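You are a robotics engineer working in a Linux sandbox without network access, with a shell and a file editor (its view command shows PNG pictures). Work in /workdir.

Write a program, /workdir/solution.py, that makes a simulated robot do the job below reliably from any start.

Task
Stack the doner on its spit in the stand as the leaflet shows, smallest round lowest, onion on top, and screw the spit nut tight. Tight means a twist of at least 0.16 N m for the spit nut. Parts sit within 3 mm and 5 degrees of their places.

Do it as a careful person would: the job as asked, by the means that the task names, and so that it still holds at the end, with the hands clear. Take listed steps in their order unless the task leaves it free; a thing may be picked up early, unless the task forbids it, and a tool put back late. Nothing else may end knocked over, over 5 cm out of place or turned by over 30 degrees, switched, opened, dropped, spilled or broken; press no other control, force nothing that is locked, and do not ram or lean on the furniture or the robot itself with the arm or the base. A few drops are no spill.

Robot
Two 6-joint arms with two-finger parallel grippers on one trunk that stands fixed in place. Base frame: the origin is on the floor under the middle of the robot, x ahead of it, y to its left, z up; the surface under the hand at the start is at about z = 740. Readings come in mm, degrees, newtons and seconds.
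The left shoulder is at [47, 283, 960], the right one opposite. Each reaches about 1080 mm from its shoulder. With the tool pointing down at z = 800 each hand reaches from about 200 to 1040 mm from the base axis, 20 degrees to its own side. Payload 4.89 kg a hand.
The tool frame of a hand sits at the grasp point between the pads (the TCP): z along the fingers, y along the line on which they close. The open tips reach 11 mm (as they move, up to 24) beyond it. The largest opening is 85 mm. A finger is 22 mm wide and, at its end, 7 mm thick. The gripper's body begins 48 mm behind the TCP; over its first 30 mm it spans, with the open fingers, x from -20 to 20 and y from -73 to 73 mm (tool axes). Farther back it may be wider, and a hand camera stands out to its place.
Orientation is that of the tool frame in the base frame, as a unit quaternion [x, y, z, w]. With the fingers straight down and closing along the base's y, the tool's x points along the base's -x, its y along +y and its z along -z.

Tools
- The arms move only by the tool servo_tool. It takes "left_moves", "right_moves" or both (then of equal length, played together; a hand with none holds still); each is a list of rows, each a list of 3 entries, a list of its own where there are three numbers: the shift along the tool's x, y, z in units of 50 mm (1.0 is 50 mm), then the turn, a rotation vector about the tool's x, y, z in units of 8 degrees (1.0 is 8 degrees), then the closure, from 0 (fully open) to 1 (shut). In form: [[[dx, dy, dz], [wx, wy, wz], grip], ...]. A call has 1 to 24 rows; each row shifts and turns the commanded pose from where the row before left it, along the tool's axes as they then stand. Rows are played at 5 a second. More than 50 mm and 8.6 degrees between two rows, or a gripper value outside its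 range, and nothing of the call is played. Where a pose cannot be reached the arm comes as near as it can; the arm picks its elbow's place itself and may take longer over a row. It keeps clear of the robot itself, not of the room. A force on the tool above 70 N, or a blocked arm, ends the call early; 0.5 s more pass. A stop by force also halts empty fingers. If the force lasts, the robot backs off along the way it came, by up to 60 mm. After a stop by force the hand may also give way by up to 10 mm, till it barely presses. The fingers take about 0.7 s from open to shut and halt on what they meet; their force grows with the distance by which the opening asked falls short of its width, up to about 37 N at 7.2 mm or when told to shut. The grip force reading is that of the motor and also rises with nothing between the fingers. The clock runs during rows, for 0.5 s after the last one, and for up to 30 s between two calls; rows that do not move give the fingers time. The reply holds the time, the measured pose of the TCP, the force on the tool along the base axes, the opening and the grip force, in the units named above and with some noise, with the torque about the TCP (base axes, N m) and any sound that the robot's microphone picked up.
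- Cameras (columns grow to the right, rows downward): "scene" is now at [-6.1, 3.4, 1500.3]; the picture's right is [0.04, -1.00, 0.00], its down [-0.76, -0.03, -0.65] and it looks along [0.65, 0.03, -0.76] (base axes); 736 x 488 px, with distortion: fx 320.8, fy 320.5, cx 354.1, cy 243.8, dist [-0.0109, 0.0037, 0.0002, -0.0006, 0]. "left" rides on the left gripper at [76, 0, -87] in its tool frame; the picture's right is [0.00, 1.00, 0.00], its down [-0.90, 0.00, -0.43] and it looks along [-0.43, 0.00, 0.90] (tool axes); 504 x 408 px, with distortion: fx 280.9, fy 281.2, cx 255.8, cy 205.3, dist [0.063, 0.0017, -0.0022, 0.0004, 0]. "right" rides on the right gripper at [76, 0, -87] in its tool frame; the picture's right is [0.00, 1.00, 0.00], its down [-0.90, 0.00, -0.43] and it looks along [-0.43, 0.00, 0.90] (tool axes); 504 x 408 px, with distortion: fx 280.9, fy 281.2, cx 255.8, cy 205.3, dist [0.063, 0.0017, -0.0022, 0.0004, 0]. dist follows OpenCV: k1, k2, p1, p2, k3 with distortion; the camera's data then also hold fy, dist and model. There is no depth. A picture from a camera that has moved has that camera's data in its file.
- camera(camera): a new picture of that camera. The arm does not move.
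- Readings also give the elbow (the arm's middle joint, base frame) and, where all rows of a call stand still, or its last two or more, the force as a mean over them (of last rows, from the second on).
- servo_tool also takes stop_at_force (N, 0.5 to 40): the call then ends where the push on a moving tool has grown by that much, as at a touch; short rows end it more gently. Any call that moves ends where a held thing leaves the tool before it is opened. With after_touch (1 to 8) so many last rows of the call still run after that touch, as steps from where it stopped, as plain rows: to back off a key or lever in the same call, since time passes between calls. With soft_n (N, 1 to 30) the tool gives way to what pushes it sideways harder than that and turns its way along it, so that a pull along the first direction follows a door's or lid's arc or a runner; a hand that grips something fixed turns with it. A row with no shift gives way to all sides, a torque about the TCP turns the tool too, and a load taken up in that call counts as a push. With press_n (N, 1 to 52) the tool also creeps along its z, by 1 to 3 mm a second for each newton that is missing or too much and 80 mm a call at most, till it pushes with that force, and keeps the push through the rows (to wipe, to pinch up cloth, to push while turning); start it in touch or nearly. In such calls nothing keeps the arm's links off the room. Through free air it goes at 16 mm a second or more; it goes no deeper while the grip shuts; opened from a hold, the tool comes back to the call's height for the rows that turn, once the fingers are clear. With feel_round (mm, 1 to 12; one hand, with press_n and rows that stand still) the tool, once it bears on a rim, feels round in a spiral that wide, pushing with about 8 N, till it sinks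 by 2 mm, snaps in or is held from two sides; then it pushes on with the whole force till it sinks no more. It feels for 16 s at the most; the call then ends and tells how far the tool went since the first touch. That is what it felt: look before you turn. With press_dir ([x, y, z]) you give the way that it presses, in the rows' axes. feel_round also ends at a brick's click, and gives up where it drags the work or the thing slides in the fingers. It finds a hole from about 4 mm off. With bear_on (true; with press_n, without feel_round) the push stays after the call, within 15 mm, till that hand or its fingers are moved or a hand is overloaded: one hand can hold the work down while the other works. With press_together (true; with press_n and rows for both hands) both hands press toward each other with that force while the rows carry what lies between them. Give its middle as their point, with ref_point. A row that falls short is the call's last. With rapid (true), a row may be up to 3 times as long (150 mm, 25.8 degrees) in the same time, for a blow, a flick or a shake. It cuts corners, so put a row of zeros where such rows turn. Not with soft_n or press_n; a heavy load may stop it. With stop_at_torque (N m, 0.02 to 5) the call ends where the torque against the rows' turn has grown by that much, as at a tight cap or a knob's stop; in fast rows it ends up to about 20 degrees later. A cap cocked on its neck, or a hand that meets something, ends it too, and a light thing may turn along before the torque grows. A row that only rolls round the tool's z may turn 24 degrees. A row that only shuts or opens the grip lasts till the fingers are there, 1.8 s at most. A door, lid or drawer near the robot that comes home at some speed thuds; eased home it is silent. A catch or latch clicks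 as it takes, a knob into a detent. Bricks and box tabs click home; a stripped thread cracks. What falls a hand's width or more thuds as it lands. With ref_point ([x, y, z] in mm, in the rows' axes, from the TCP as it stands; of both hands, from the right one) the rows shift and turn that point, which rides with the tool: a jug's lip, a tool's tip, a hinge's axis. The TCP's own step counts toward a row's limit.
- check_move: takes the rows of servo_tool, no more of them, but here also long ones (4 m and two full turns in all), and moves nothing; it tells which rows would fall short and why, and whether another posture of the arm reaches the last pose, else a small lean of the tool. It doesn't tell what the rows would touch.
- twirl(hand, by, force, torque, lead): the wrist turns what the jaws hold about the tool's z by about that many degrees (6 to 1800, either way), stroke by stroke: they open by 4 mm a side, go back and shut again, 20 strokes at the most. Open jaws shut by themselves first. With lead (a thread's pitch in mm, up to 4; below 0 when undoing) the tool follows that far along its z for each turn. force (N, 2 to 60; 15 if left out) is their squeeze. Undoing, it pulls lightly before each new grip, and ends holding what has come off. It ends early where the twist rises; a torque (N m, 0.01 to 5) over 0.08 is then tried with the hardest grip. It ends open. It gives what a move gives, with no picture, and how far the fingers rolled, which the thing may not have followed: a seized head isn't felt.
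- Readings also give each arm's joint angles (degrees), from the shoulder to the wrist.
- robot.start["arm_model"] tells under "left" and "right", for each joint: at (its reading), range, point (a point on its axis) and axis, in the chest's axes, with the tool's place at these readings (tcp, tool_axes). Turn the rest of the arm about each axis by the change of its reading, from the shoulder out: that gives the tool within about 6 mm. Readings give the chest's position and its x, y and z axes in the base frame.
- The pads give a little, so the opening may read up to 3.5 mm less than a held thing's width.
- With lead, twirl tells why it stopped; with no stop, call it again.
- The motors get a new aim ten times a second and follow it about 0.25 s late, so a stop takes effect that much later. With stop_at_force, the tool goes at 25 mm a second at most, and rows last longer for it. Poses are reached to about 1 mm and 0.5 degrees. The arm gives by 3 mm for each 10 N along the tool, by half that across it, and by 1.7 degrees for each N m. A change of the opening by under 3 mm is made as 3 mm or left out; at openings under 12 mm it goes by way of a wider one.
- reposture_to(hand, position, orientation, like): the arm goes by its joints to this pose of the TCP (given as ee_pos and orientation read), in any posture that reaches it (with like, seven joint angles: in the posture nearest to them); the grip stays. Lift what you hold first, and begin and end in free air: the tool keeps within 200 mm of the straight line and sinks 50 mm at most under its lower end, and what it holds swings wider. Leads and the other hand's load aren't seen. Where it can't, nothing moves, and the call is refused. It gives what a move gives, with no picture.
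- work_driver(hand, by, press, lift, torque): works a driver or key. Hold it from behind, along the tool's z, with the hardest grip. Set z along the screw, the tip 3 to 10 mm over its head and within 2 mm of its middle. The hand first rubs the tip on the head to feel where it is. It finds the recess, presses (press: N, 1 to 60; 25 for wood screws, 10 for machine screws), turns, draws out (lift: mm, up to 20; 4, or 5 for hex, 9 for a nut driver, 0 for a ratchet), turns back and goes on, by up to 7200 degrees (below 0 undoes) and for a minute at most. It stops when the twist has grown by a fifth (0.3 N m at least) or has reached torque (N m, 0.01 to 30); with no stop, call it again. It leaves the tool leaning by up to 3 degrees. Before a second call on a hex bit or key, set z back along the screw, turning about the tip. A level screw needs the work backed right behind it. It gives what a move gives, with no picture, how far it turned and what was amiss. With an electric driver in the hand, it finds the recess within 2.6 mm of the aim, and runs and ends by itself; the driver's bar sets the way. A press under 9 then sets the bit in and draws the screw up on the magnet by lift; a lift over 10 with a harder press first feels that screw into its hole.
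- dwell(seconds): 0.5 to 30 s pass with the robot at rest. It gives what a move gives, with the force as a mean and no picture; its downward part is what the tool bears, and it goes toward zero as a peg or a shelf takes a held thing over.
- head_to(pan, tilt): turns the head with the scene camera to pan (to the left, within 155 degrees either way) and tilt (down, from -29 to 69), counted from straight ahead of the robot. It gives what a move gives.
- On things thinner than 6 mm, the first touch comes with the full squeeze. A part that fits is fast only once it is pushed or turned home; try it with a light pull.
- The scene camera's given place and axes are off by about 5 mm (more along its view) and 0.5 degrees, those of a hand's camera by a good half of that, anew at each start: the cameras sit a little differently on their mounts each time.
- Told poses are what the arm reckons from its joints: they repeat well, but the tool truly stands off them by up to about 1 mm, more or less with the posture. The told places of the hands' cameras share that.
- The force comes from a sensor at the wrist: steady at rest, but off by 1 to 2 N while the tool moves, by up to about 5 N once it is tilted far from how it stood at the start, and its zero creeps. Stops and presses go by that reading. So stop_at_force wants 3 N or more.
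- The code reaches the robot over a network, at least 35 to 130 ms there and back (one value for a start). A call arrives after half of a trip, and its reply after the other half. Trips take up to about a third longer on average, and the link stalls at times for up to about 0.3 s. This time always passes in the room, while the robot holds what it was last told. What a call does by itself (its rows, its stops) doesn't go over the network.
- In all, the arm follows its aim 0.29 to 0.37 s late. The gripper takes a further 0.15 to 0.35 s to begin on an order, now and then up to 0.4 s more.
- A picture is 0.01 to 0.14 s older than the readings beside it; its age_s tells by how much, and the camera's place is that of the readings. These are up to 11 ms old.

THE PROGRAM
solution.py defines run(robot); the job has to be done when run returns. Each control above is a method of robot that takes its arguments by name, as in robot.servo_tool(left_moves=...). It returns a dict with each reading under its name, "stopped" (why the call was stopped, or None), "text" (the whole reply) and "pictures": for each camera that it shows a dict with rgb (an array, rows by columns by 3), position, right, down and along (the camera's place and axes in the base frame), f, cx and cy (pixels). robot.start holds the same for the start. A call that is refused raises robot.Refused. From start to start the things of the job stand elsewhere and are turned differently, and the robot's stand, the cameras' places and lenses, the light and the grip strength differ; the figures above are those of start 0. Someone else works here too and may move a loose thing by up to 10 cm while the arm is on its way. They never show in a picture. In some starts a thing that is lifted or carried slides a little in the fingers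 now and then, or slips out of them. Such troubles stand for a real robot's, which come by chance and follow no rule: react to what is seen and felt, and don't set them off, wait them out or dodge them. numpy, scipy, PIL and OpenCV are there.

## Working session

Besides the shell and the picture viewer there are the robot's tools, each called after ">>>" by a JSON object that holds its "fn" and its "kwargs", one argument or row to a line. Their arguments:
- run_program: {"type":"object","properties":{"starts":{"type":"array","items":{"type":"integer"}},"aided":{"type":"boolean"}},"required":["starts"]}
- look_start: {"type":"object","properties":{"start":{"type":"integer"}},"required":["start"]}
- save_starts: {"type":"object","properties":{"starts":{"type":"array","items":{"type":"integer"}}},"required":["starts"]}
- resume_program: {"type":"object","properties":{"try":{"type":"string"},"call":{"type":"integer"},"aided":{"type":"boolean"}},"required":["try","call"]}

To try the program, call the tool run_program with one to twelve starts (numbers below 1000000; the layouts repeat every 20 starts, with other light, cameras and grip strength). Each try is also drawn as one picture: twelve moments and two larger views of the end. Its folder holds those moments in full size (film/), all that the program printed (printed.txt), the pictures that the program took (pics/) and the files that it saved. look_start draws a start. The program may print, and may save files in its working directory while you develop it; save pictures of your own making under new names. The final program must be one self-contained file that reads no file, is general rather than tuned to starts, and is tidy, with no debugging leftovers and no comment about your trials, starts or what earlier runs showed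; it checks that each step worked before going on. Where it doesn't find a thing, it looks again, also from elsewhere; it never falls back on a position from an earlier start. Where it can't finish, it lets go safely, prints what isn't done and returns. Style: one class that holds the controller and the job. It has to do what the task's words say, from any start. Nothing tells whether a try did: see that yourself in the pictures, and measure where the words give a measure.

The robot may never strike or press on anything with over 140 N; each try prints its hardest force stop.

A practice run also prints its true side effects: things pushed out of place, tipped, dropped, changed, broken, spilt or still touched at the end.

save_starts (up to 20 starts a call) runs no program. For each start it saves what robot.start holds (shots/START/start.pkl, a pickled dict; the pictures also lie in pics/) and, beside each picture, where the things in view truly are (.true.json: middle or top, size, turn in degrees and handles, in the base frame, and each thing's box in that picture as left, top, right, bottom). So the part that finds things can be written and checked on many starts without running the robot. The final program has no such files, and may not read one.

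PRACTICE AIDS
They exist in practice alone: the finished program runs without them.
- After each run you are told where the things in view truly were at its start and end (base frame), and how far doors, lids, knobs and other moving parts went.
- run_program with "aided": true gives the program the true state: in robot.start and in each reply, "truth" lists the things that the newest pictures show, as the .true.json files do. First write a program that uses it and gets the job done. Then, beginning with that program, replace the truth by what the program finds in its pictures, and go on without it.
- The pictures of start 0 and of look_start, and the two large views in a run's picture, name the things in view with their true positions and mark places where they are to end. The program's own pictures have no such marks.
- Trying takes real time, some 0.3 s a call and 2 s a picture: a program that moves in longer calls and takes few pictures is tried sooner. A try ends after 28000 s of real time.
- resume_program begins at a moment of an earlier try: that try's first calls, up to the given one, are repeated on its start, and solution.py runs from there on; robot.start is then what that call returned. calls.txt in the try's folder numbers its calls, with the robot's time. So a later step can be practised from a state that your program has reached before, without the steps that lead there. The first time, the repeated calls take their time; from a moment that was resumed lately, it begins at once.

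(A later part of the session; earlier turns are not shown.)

```bash
cd /workdir; ls runs/003_start3 runs/003_start3/*/ | head -80; cat runs/003_start3/printed.txt | cut -c1-1500 | head -40; cat runs/003_start3/calls.txt | head
```

```text
runs/003_start3:
calls.txt
film
film.png
leaf0.pkl
leaf1.pkl
leaf2.pkl
leaf3.pkl
leaf4.pkl
nut.pkl
onion.pkl
pics
plate.pkl
printed.txt
rack.pkl
round.pkl
solution.py
spit.pkl
spitfoot.pkl
spittop.pkl
stand.pkl

runs/003_start3/film/:
00_0s.png
01_5s.png
02_11s.png
03_11s.png
04_17s.png
05_23s.png
06_28s.png
07_35s.png
08_40s.png
09_40s.png
10_45s.png
11_45s.png

runs/003_start3/pics/:
000_left.json
000_left.png
000_right.json
000_right.png
000_scene.json
000_scene.png
006_right.json
006_right.png
008_right.json
008_right.png
011_right.json
011_right.png
013_right.json
013_right.png
015_right.json
015_right.png
019_right.json
019_right.png
021_right.json
021_right.png
023_right.json
023_right.png
025_right.json
025_right.png
028_right.json
028_right.png
032_right.json
032_right.png
038_left.json
038_left.png
042_left.json
042_left.png
046_left.json
046_left.png
[{'name': 'doner spit', 'centre': [498.0, -2.0, 768.0], 'size': [36.0, 36.0, 234.0], 'yaw': 90.0, 'tilt': 90, 'foot_top_z': [750.0, 786.0]}, {'name': 'spit plate', 'centre': [647.0, 191.0, 795.0], 'size': [100.0, 100.0, 4.0], 'yaw': 0.0, 'tilt': 90, 'foot_top_z': [736.0, 854.0]}, {'name': 'small lamb round', 'centre': [647.0, 315.0, 789.0], 'size': [88.0, 88.0, 22.0], 'yaw': 0.0, 'tilt': 90, 'foot_top_z': [737.0, 841.0]}, {'name': 'small chicken round', 'centre': [649.0, -317.0, 795.0], 'size': [100.0, 100.0, 22.0], 'yaw': 0.0, 'tilt': 90, 'foot_top_z': [736.0, 854.0]}, {'name': 'medium lamb round', 'centre': [648.0, -193.0, 801.0], 'size': [112.0, 112.0, 22.0], 'yaw': 0.0, 'tilt':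 90, 'foot_top_z': [735.0, 867.0]}, {'name': 'medium chicken round', 'centre': [647.0, 377.0, 807.0], 'size': [124.0, 124.0, 22.0], 'yaw': 0.0, 'tilt': 90, 'foot_top_z': [734.0, 880.0]}, {'name': 'large lamb round', 'centre': [647.0, 253.0, 813.0], 'size': [136.0, 136.0, 22.0], 'yaw': 0.0, 'tilt': 90, 'foot_top_z': [733.0, 893.0]}, {'name': 'large chicken round', 'centre': [649.0, -255.0, 819.0], 'size': [148.0, 148.0, 22.0], 'yaw': 0.0, 'tilt': 90, 'foot_top_z': [732.0, 906.0]}, {'name': 'cored onion half', 'centre': [525.0, -369.0, 753.0], 'size': [54.0, 54.0, 26.0], 'yaw': 94.0, 'tilt': 0, 'foot_top_z': [740.0, 766.0]}, {'name': 'spit nut', 'centre': [579.0, -134.0, 754.0], 'size': [42.0, 42.0, 28.0], 'yaw': -151.0, 'tilt': 0, 'foot_top_z': [740.0, 767.0]}, {'name': 'leaflet', 'centre': [923.0, -
right t 1.1 at [ 560.2 -199.8 1049.7] err [ 0.2  0.2 -0.3] 0.11 F [0.0, -0.1, 0.5] T [0.01, -0.03, 0.01] w 85.2 0.0 J [9.6, 6.6, 0.0, 96.8, 103.3, 90.1, 9.6]
time_s: 1.1
left_ee_pos: [659.6, 271.6, 1017.9]
left_orientation: [0.0, 1.0, 0.0, 0.0]
left_contact_force: [0.1, -0.1, 0.0]
left_wrist_torque: [0.01, 0.01, 0.0]
left_width: 85.2
left_finger_force: 0.0
left_joint angles: [1.4, 17.2, 0.0, 88.5, 105.7, 90.0, 1.4]
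left_elbow: [186.0, 409.8, 1365.9]
right_ee_pos: [560.2, -199.8, 1049.7]
right_orientation: [0.0, 1.0, -0.001, 0.0]
right_contact_force: [0.0, -0.1, 0.5]
right_wrist_torque: [0.01, -0.03, 0.01]
right_width: 85.2
right_finger_force: 0.0
right_joint angles: [9.6, 6.6, 0.0, 96.8, 103.3, 90.1, 9.6]
right_elbow: [107.0, -405.1, 1381.9]
right joints allow a turn about the tool's z of: [160.0, -180.0]
chest position: [-0.1, 0.1, 960.1]
chest axes: [[1.0, 0.0, 0.0], [0.0, 1.0, 0.0], [0.0, 0.0, 1.0]]
head pan, tilt: [-1.5, 48.2]
dict_keys(['stopped', 'text', 'time_s', 'left_ee_pos', 'left_orientation', 'left_contact_force', 'left_wrist_torque', 'left_width', 'left_finger_force', 'left_joint angles', 'left_elbow', 'right_ee_pos', 'right_orientation', 'right_contact_force', 'right_wrist_torque', 'right_width', 'right_finger_force', 'right_joint angles', 'right_elbow', "right joints allow a turn about the tool's z of", 'chest position', 'chest axes', 'head pan, tilt', 'truth', 'pictures']) dict_keys([])
left t 2.4 at [ 559.8  329.9 1050. ] err [-0.2 -0.1  0. ] 0.26 F [0.4, -0.1, -0.1] T [0.0, 0.1, 0.0] w 85.2 0.1 J [-5.1, 1.1, 0.0, 102.6, 103.9, 89.9, -5.1]
right t 5.1 at [ 640.   -20.5 1050.4] err [ 0.  -0.5  0.4] 0.00 F [0.2, 0.4, 0.0] T [-0.07, 0.01, -0.01] w 85.2 0.1 J [23.6, 28.3, 0.0, 67.8, 96.2, 90.0, 23.6]
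right t 6.8 at [ 724.6  -44.2 1057.2] err [ 0.41 -0.25 -0.25] 0.27 F [-0.7, 0.8, 0.2] T [-0.04, -0.08, -0.05] w 85.2 0.1 J [20.3, 25.2, 0.0, 82.2, 134.4, 93.0, 5.5]
right t 9.1 at [ 799.4 -122.  1045.7] err [-0.21  0.6  -0.24] 0.43 F [1.0, 0.3, -0.1] T [0.04, 0.11, 0.01] w 85.2 0.0 J [11.7, 28.0, 0.0, 85.4, 150.4, 88.3, -1.7]
right t 11.0 at [ 757.9   53.7 1043.9] err [ 0.09  0.89 -0.7 ] 0.40 F [1.7, 0.9, 0.5] T [-0.05, 0.22, -0.02] w 85.2 0.0 J [26.8, 35.1, 0.0, 73.7, 144.4, 96.1, 8.2]
right t 12.4 at [747.7  29.  938.9] err [ 0.48 -0.24  0.44] 0.32 F [1.4, 0.7, 0.9] T [-0.04, 0.23, -0.02] w 85.2 0.0 J [25.3, 38.6, 0.0, 83.0, 154.4, 95.2, 8.5]
right t 13.9 at [ 786.1 -107.9  960.3] err [ 0.12 -0.94  0.07] 0.10 F [0.8, 1.1, 0.5] T [-0.11, 0.13, -0.06] w 85.2 0.0 J [13.7, 33.3, 0.0, 85.9, 147.8, 90.7, 1.3]
right t 15.7 at [639.5 -18.9 999.9] err [-0.5  1.1 -0.1] 0.43 F [0.8, -0.2, 0.2] T [0.04, 0.1, -0.01] w 85.2 0.1 J [23.9, 29.5, 0.0, 73.5, 103.2, 90.4, 24.0]
right t 17.2 at [647.6  -1.9 849. ] err [-0.4  0.1 -1. ] 0.43 F [0.2, 0.3, 0.1] T [-0.04, 0.01, 0.01] w 85.2 0.1 J [24.7, 39.5, 0.0, 80.4, 119.6, 90.0, 24.8]
right t 18.8 at [497.6  -2.8 850.5] err [-0.4 -0.8  0.5] 0.50 F [0.5, 0.2, -0.1] T [-0.03, 0.07, 0.01] w 85.2 0.1 J [30.7, 26.0, 0.0, 103.6, 129.9, 89.8, 30.3]
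right t 20.2 at [498.1  70.7 810.2] err [0.1 0.7 0.2] 0.23 F [0.7, -0.6, -0.1] T [0.09, 0.08, 0.0] w 85.2 0.1 J [36.4, 35.4, 0.0, 95.0, 130.2, 89.9, 36.5]
right t 21.9 at [498.  -90.6 810.1] err [ 0.  -0.6  0.1] 0.41 F [0.8, 1.0, 0.2] T [-0.15, 0.1, 0.0] w 85.2 0.1 J [22.7, 24.2, 0.0, 114.7, 138.9, 89.7, 22.7]
right t 23.1 at [ 520.  -133.8  830.4] err [0.  0.2 0.4] 0.41 F [0.2, 0.3, 1.1] T [-0.05, 0.03, 0.0] w 85.2 0.1 J [17.7, 21.3, 0.0, 115.1, 136.5, 90.4, 17.7]
right t 24.7 at [ 499.5 -133.9  949.9] err [-0.5  0.1 -0.1] 0.34 F [1.1, 0.0, 0.2] T [0.01, 0.15, 0.0] w 85.2 0.0 J [18.1, 8.5, 0.0, 110.3, 118.9, 89.8, 18.2]
right t 26.6 at [ 525.1 -369.3  950.8] err [ 0.1 -0.3  0.8] 0.11 F [0.5, 0.0, 0.0] T [0.0, 0.07, 0.0] w 85.2 0.1 J [-10.5, 0.9, 0.0, 118.5, 119.3, 89.9, -10.5]
right t 28.1 at [ 525.3 -369.4  820.3] err [ 0.3 -0.4  0.3] 0.58 F [0.7, -0.6, 0.5] T [0.09, 0.09, 0.01] w 85.2 0.0 J [-10.1, 14.6, 0.0, 127.5, 142.4, 90.5, -10.1]
1 1.1 s servo_tool
2 2.4 s servo_tool
3 5.1 s servo_tool
4 6.8 s servo_tool
5 6.8 s camera
6 9.1 s servo_tool
7 9.1 s camera
8 11.0 s servo_tool
9 11.1 s camera
10 12.4 s servo_tool
```

```bash
cd /workdir; cat > dev/mont.py <<'E'
import sys,pickle,numpy as np,cv2
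# usage: mont.py out cols scale rot files...
out,cols,sc,rot=sys.argv[1],int(sys.argv[2]),float(sys.argv[3]),int(sys.argv[4])
ims=[]
for f in sys.argv[5:]:
    im=pickle.load(open(f,'rb'))['pic']['rgb'][:,:,::-1] if f.endswith('pkl') else cv2.imread(f)
    if rot: im=im[::-1,::-1]
    im=cv2.resize(np.ascontiguousarray(im),None,fx=sc,fy=sc,interpolation=cv2.INTER_CUBIC)
    cv2.putText(im,'/'.join(f.split('/')[-3:]),(5,15),0,.5,(0,255,255),1)
    ims.append(im)
h=max(i.shape[0] for i in ims);w=max(i.shape[1] for i in ims)
W=np.zeros((h*((len(ims)+cols-1)//cols),w*cols,3),np.uint8)
for k,i in enumerate(ims): W[(k//cols)*h:(k//cols)*h+i.shape[0],(k%cols)*w:(k%cols)*w+i.shape[1]]=i
cv2.imwrite(out,W)
E
R=runs/003_start3; python3 dev/mont.py v/a.png 2 2 1 $R/leaf{1,2,3,4}.pkl;  python3 dev/mont.py v/b.png 2 2 0 $R/{stand,spit,spitfoot,spittop}.pkl; python3 dev/mont.py v/c.png 2 2 1 $R/{nut,onion,plate,rack}.pkl; python3 dev/mont.py v/d.png 2 2 1 $R/{leaf0,round}.pkl
```

```text
(no output)
```

View /workdir/v/a.png

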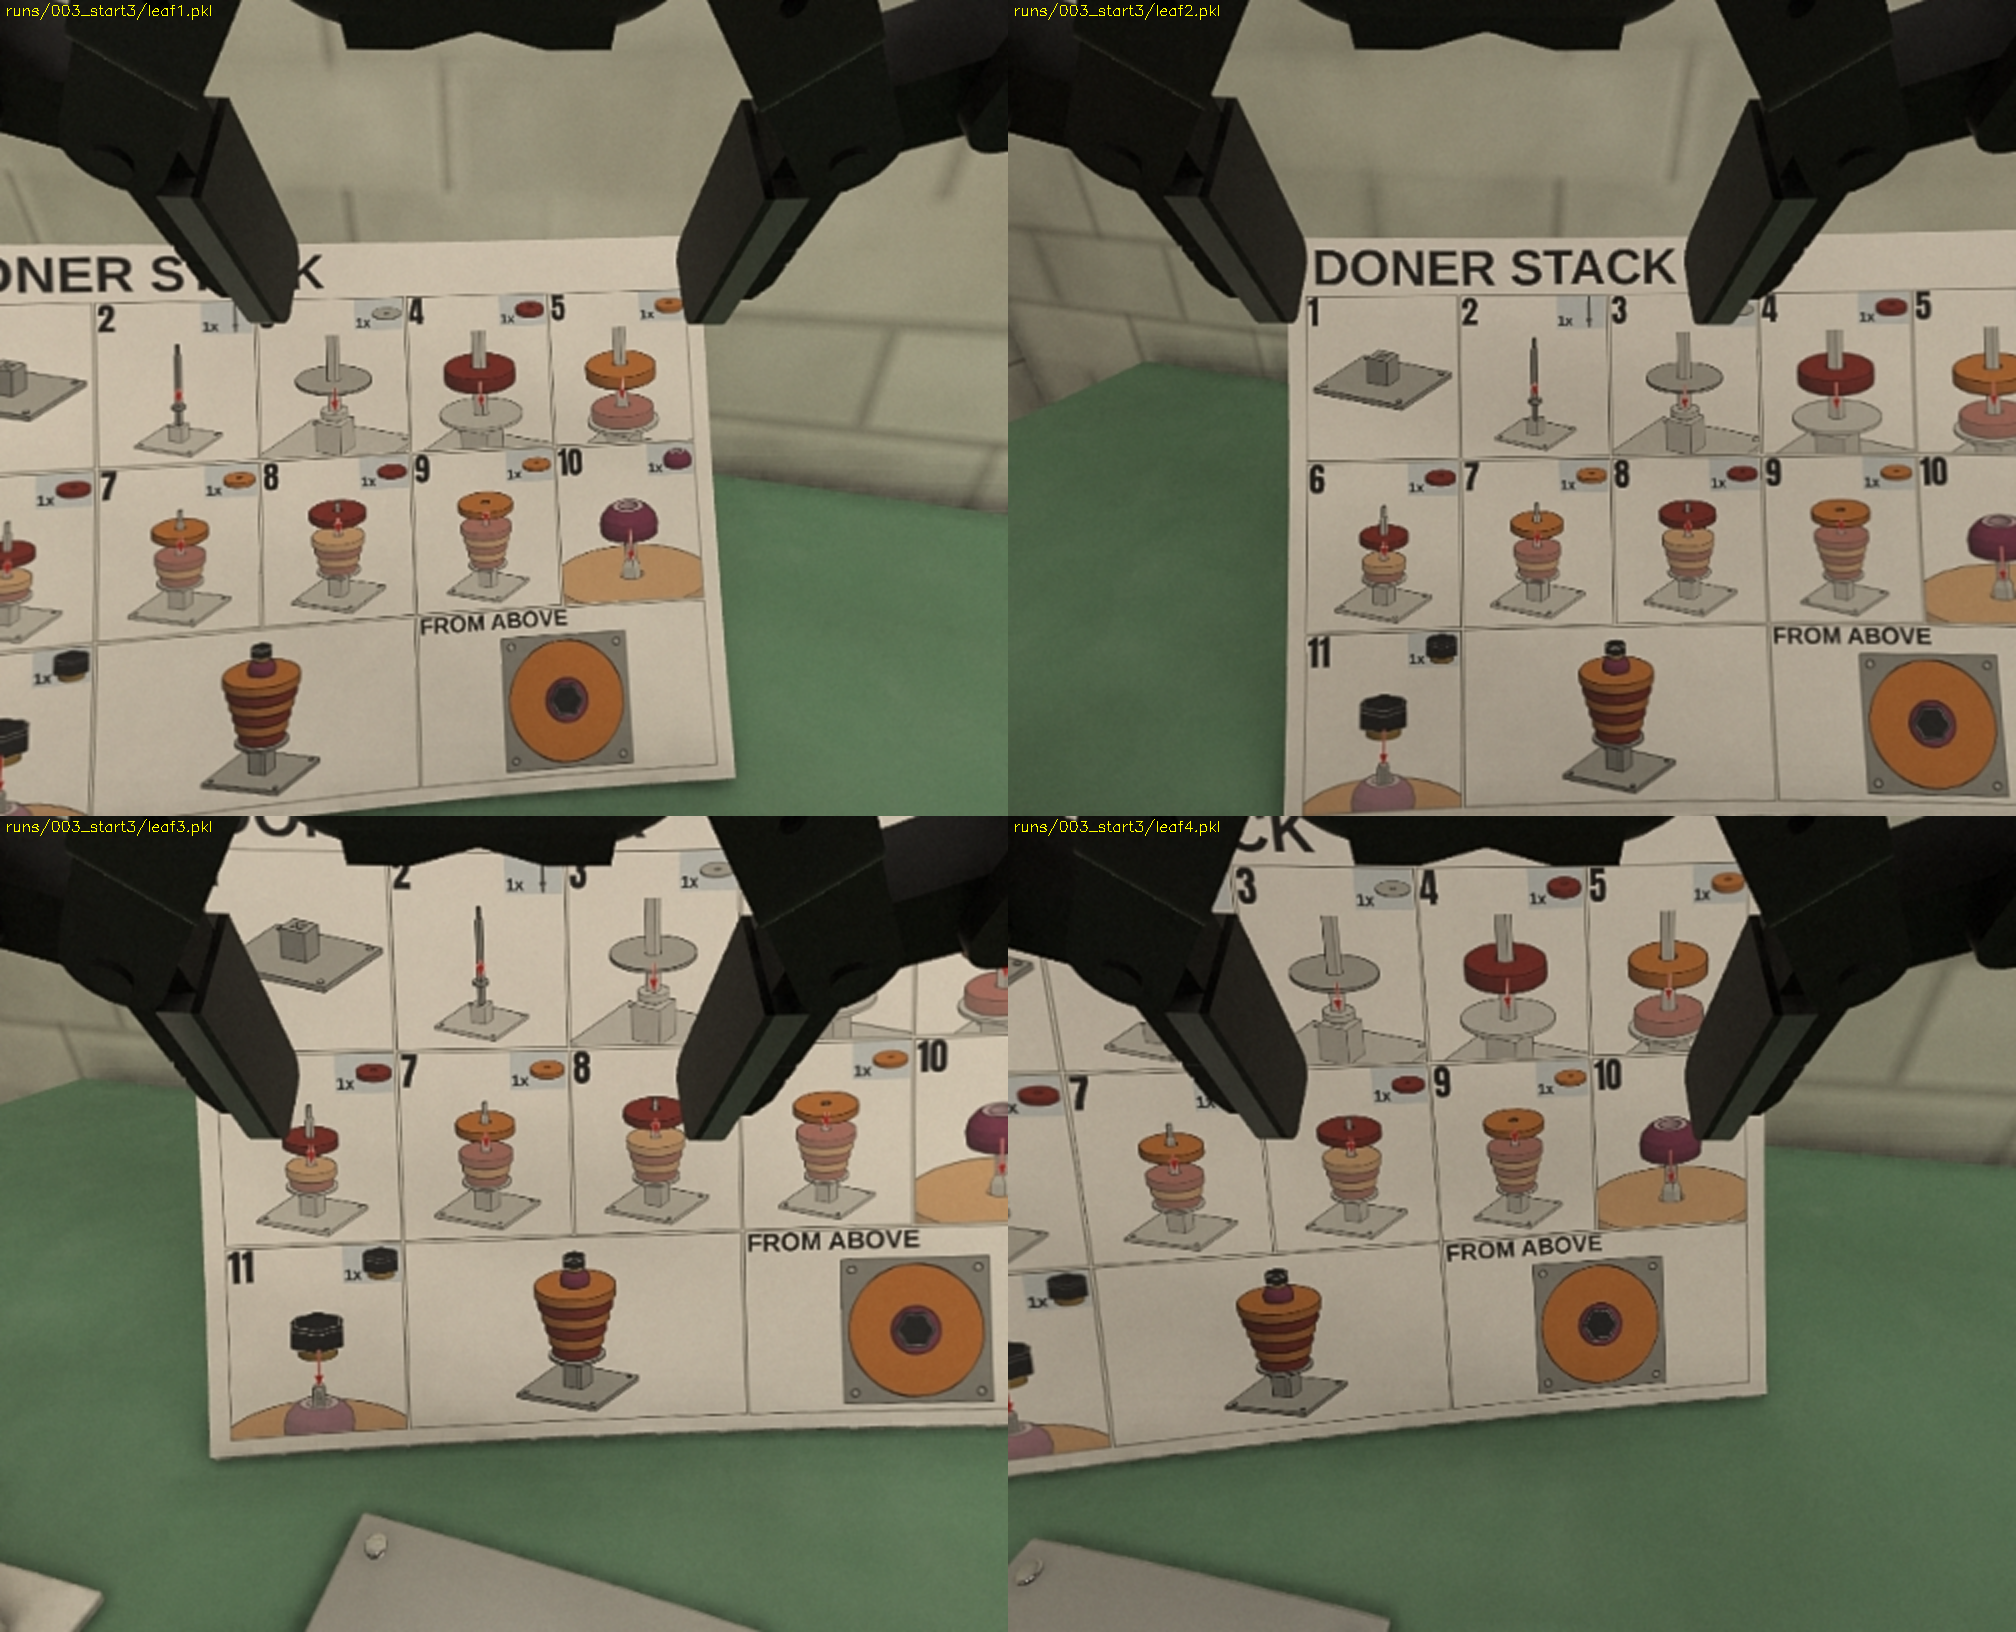

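View /workdir/v/b.png

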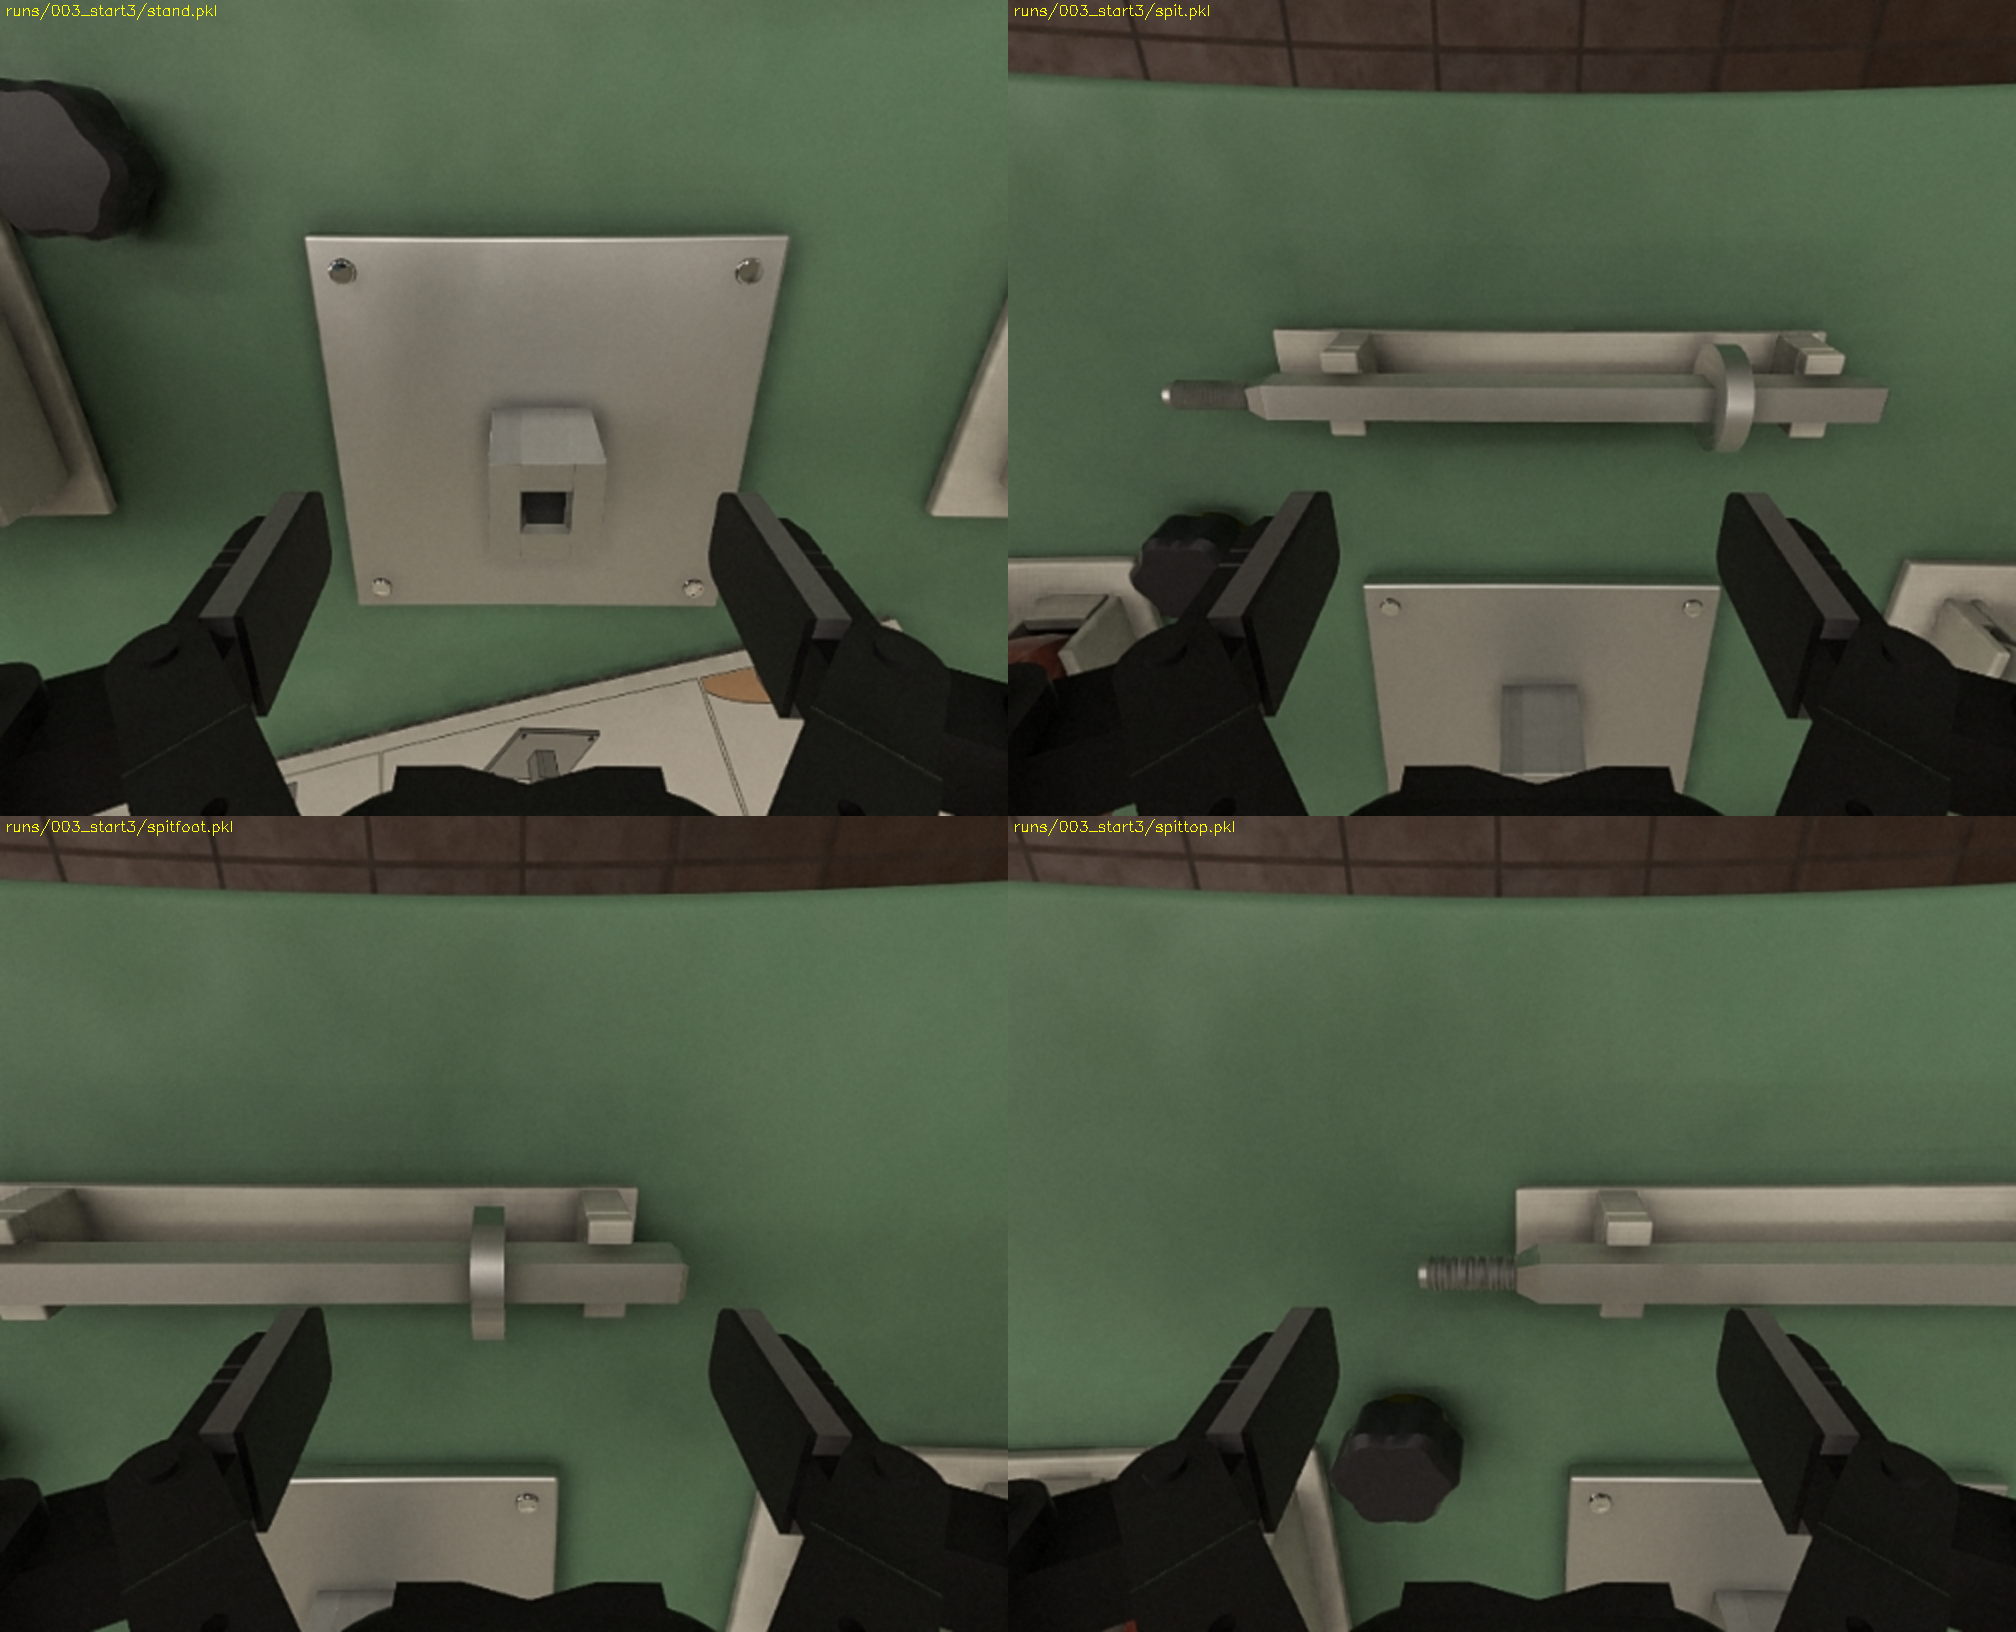

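View /workdir/v/c.png

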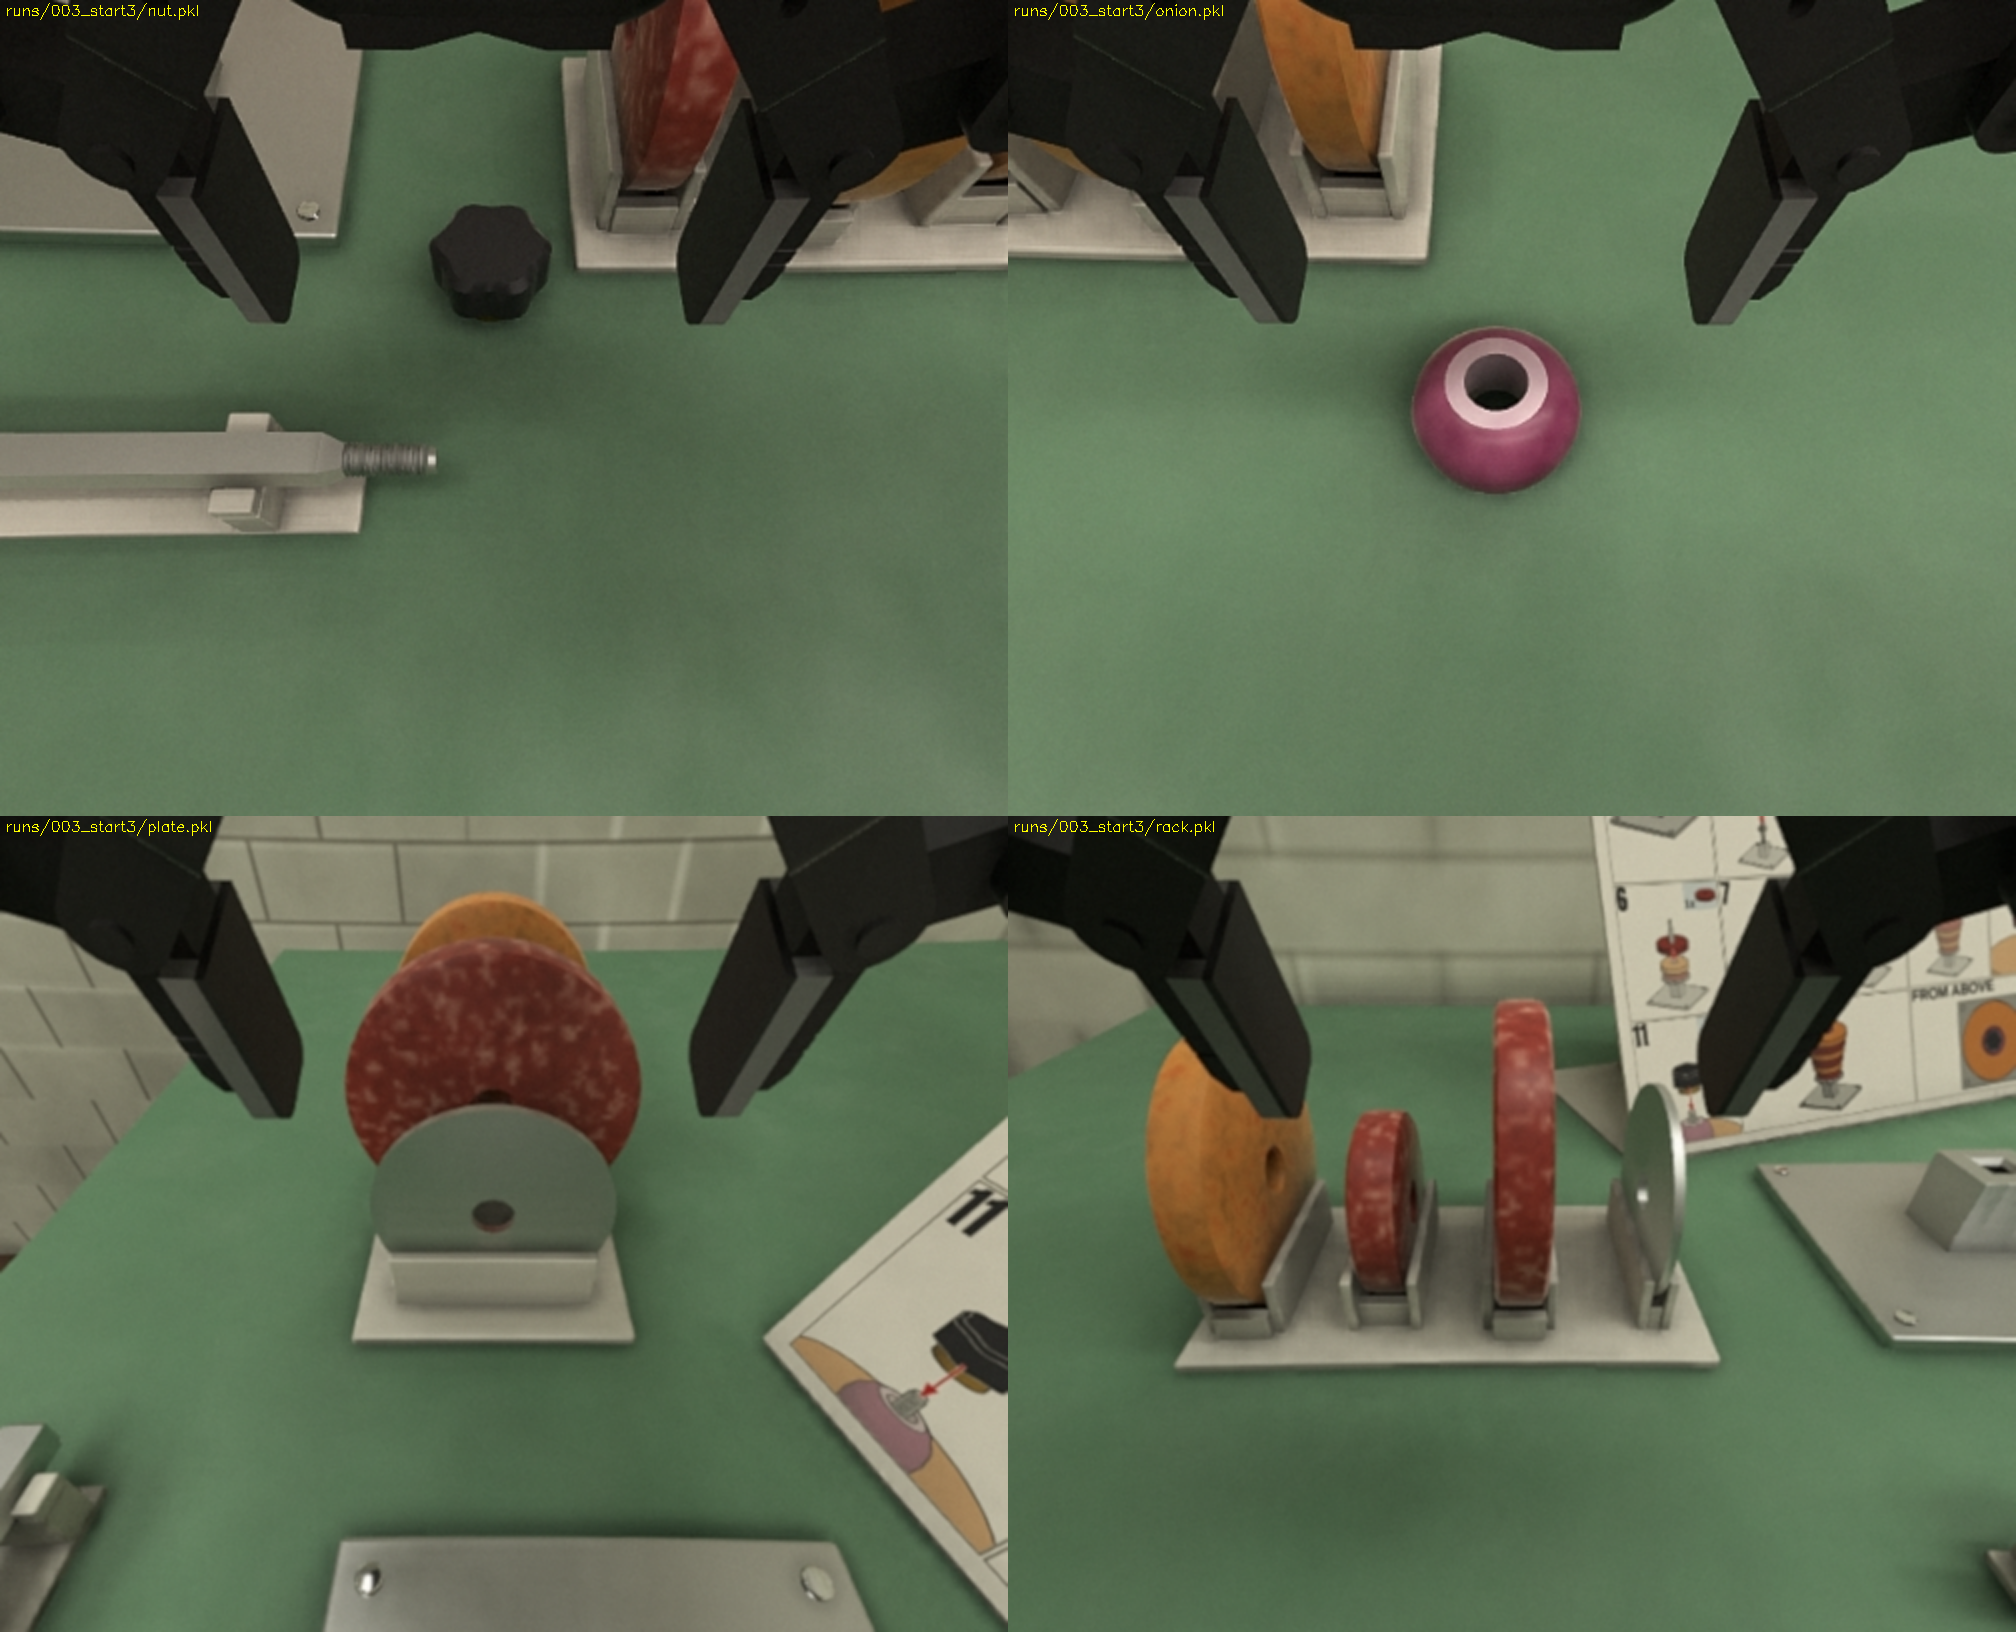

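View /workdir/v/d.png

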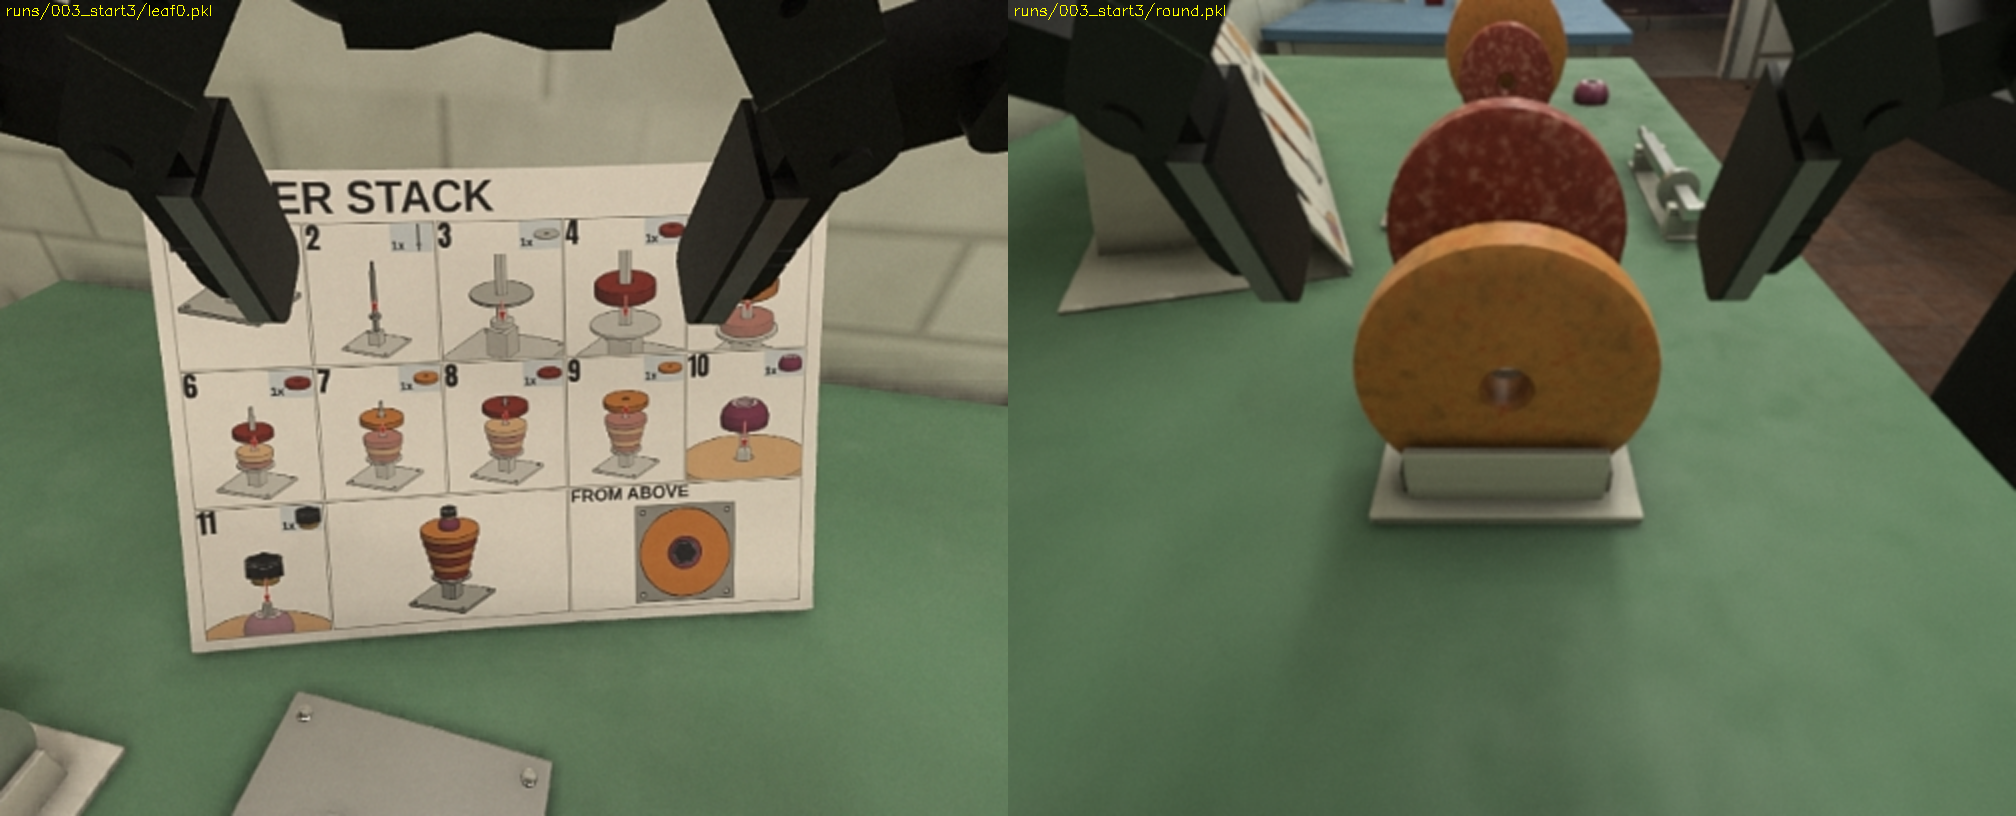

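```bash
cd /workdir; cat > dev/vis.py <<'E'
import numpy as np, cv2, pickle
np.set_printoptions(precision=2, suppress=True, linewidth=200)
def load(f): return pickle.load(open(f,'rb'))['pic']
def K(p): return np.array([[p['f'],0,p['cx']],[0,p['fy'],p['cy']],[0,0,1]])
def axes(p): return np.array([p['right'],p['down'],p['along']])
def ray(p,uv):
    n=cv2.undistortPointsIter(np.array(uv,float).reshape(-1,1,2),K(p),np.array(p['dist']),None,None,(3,50,1e-9)).reshape(-1,2)
    return np.c_[n,np.ones(len(n))]@axes(p)
def hit(p,uv,v,ax=2):
    d=ray(p,uv); return p['position']+d*((v-p['position'][ax])/d[:,ax])[:,None]
def proj(p,P):
    c=(np.array(P,float).reshape(-1,3)-p['position'])@axes(p).T
    return cv2.projectPoints(c,np.zeros(3),np.zeros(3),K(p),np.array(p['dist']))[0].reshape(-1,2)
def tri(obs):
    A=np.zeros((3,3));b=np.zeros(3)
    for p,uv in obs:
        d=ray(p,uv)[0];d/=np.linalg.norm(d);M=np.eye(3)-np.outer(d,d);A+=M;b+=M@p['position']
    return np.linalg.solve(A,b)
E
cat > dev/m1.py <<'E'
from vis import *
R='../runs/003_start3/'
st,sp,sf,stp,nut,on,pl,rk,rd=[load(R+n+'.pkl') for n in 'stand spit spitfoot spittop nut onion plate rack round'.split()]
def u(x,y,ox=0,oy=0,rot=0):
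    a=np.array([(x-ox+.5)/2-.5,(y-oy+.5)/2-.5])
    return np.array([503,407])-a if rot else a
print('screw',tri([(st,u(342,271)),(sp,u(1390,606,1008)),(stp,u(1600,1502,1008,816))]),tri([(st,u(749,270)),(sp,u(1692,607,1008)),(sf,u(527,1502,0,816))]))
print('corner',tri([(st,u(305,236)),(sp,u(1364,584,1008)),(stp,u(1570,1478,1008,816))]),tri([(st,u(789,236)),(sp,u(1720,586,1008)),(sf,u(557,1478,0,816))]))
print('plate corners',hit(st,[u(305,237),u(789,237),u(359,604),u(715,605)],746))
print('block top front',tri([(st,u(488,463)),(sp,u(1502,773,1008))]),tri([(st,u(606,463)),(sp,u(1585,773,1008))]))
print('block base',hit(st,[u(493,408),u(592,408)],746))
for z in (780,782,786): print('hole',z,hit(st,[u(521,491),u(572,491),u(521,532),u(571,532),u(488,463),u(606,463)],z))
print('spit top face',hit(sp,[u(1268,389,1008),u(1268,421,1008),u(1887,389,1008),u(1878,422,1008)],775))
print('foot',hit(sf,[u(x,y,0,816) for x,y in[(683,1263),(680,1302),(504,1263),(470,1263),(300,1263),(300,1302)]],775))
print('collar',hit(sf,[u(x,y,0,816) for x,y in[(505,1275),(470,1275)]],784))
print('top',hit(stp,[u(x,y,1008,816) for x,y in[(1418,1274),(1428,1257),(1428,1290),(1516,1274)]],770),hit(stp,[u(1540,1263,1008,816)],775))
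print('rest',hit(sp,[u(1273,331,1008),u(1825,333,1008)],744), tri([(sp,u(1805,355,1008)),(sf,u(587,1221,0,816))]),tri([(sp,u(1845,355,1008)),(sf,u(632,1221,0,816))]),tri([(sp,u(1321,353,1008)),(stp,u(1606,1222,1008,816))]))
print('onion top',hit(on,[u(x,y,1008,0,1) for x,y in[(1445,382),(1548,382),(1464,382),(1529,382)]],766))
print('nut top',hit(nut,[u(x,y,0,0,1) for x,y in[(432,240),(548,238),(465,206),(520,206),(465,282),(520,282)]],768))
print('plate hole',hit(pl,[u(x,y,0,816,1) for x,y in[(471,1215),(515,1215),(370,1200),(616,1200),(391,1258),(597,1258),(398,1303),(352,1338),(634,1338)]],189,1))
print('round hole',hit(rd,[u(x,y,1008,0,1) for x,y in[(1478,388),(1535,388),(1353,368),(1661,368)]],388,1),hit(rd,[u(x,y,1008,0,1) for x,y in[(1404,450),(1610,450),(1410,497)]],394,1))
print('rack base',hit(rk,[u(x,y,1008,816,1) for x,y in[(1175,1365),(1719,1359)]],744))
print('rack walls',hit(rk,[u(x,y,1008,816,1) for x,y in[(1339,1277),(1350,1277),(1408,1275),(1420,1275),(1345,1327),(1360,1297),(1640,1280),(1650,1280),(1666,1280),(1677,1280)]],647-42,0))
E
cd dev; python3 m1.py
```

```text
screw [609.99 -60.1  745.02] [610.18  75.71 745.02]
corner [599.46 -71.36 742.82] [599.92  87.2  742.96]
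plate corners [[598.99 -69.39 746.  ]
 [599.69  86.03 746.  ]
 [754.9  -70.44 746.  ]
 [755.03  86.06 746.  ]]
block top front [659.24  -9.79 787.01] [659.09  25.44 787.18]
block base [[659.67  -9.82 746.  ]
 [659.72  27.06 746.  ]]
hole 780 [[674.     0.29 780.  ]
 [673.99  17.05 780.  ]
 [690.5    0.36 780.  ]
 [690.47  17.39 780.  ]
 [663.37 -10.35 780.  ]
 [663.37  27.46 780.  ]]
hole 782 [[672.69   0.27 782.  ]
 [672.68  16.8  782.  ]
 [688.98   0.33 782.  ]
 [688.95  17.14 782.  ]
 [662.19 -10.24 782.  ]
 [662.2   27.09 782.  ]]
hole 786 [[670.06   0.21 786.  ]
 [670.05  16.32 786.  ]
 [685.93   0.27 786.  ]
 [685.9   16.64 786.  ]
 [659.84 -10.03 786.  ]
 [659.85  26.33 786.  ]]
spit top face [[491.4  -81.11 775.  ]
 [502.47 -83.17 775.  ]
 [490.96 109.93 775.  ]
 [502.31 110.43 775.  ]]
foot [[489.45 112.71 775.  ]
 [500.79 113.37 775.  ]
 [489.39  68.51 775.  ]
 [489.37  60.08 775.  ]
 [489.25  18.33 775.  ]
 [500.53  16.54 775.  ]]
collar [[487.6   68.87 784.  ]
 [487.58  60.74 784.  ]]
top [[ 495.34 -117.4   770.  ]
 [ 490.34 -114.45  770.  ]
 [ 500.2  -115.15  770.  ]
 [ 495.47  -91.92  770.  ]] [[489.47 -85.92 775.  ]]
rest [[482.62 -89.8  744.  ]
 [482.8  104.58 744.  ]] [484.82  90.65 760.48] [484.16 102.27 762.23] [484.27 -68.01 761.91]
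onion top [[ 522.81 -353.97  766.  ]
 [ 522.94 -383.06  766.  ]
 [ 522.84 -359.32  766.  ]
 [ 522.92 -377.69  766.  ]]
nut top [[ 576.19 -113.52  768.  ]
 [ 577.22 -152.94  768.  ]
 [ 591.47 -124.4   768.  ]
 [ 591.56 -143.68  768.  ]
 [ 558.72 -125.06  768.  ]
 [ 558.78 -143.04  768.  ]]
plate hole [[639.42 189.   798.84]
 [657.14 189.   798.89]
 [600.07 189.   806.64]
 [696.52 189.   806.89]
 [604.3  189.   773.95]
 [693.13 189.   774.18]
 [603.95 189.   743.8 ]
 [578.26 189.   716.96]
 [718.34 189.   717.3 ]]
round hole [[656.96 388.   809.81]
 [634.46 388.   810.04]
 [704.48 388.   819.14]
 [586.97 388.   820.33]] [[688.35 394.   780.98]
 [602.18 394.   781.97]
 [688.81 394.   750.93]]
rack base [[588.71 401.63 744.  ]
 [590.43 163.32 744.  ]]
rack walls [[605.   329.95 779.15]
 [605.   325.27 779.11]
 [605.   300.29 780.08]
 [605.   295.13 780.06]
 [605.   332.01 748.97]
 [605.   322.61 767.48]
 [605.   199.64 777.16]
 [605.   195.32 777.18]
 [605.   188.42 777.21]
 [605.   183.69 777.24]]
```

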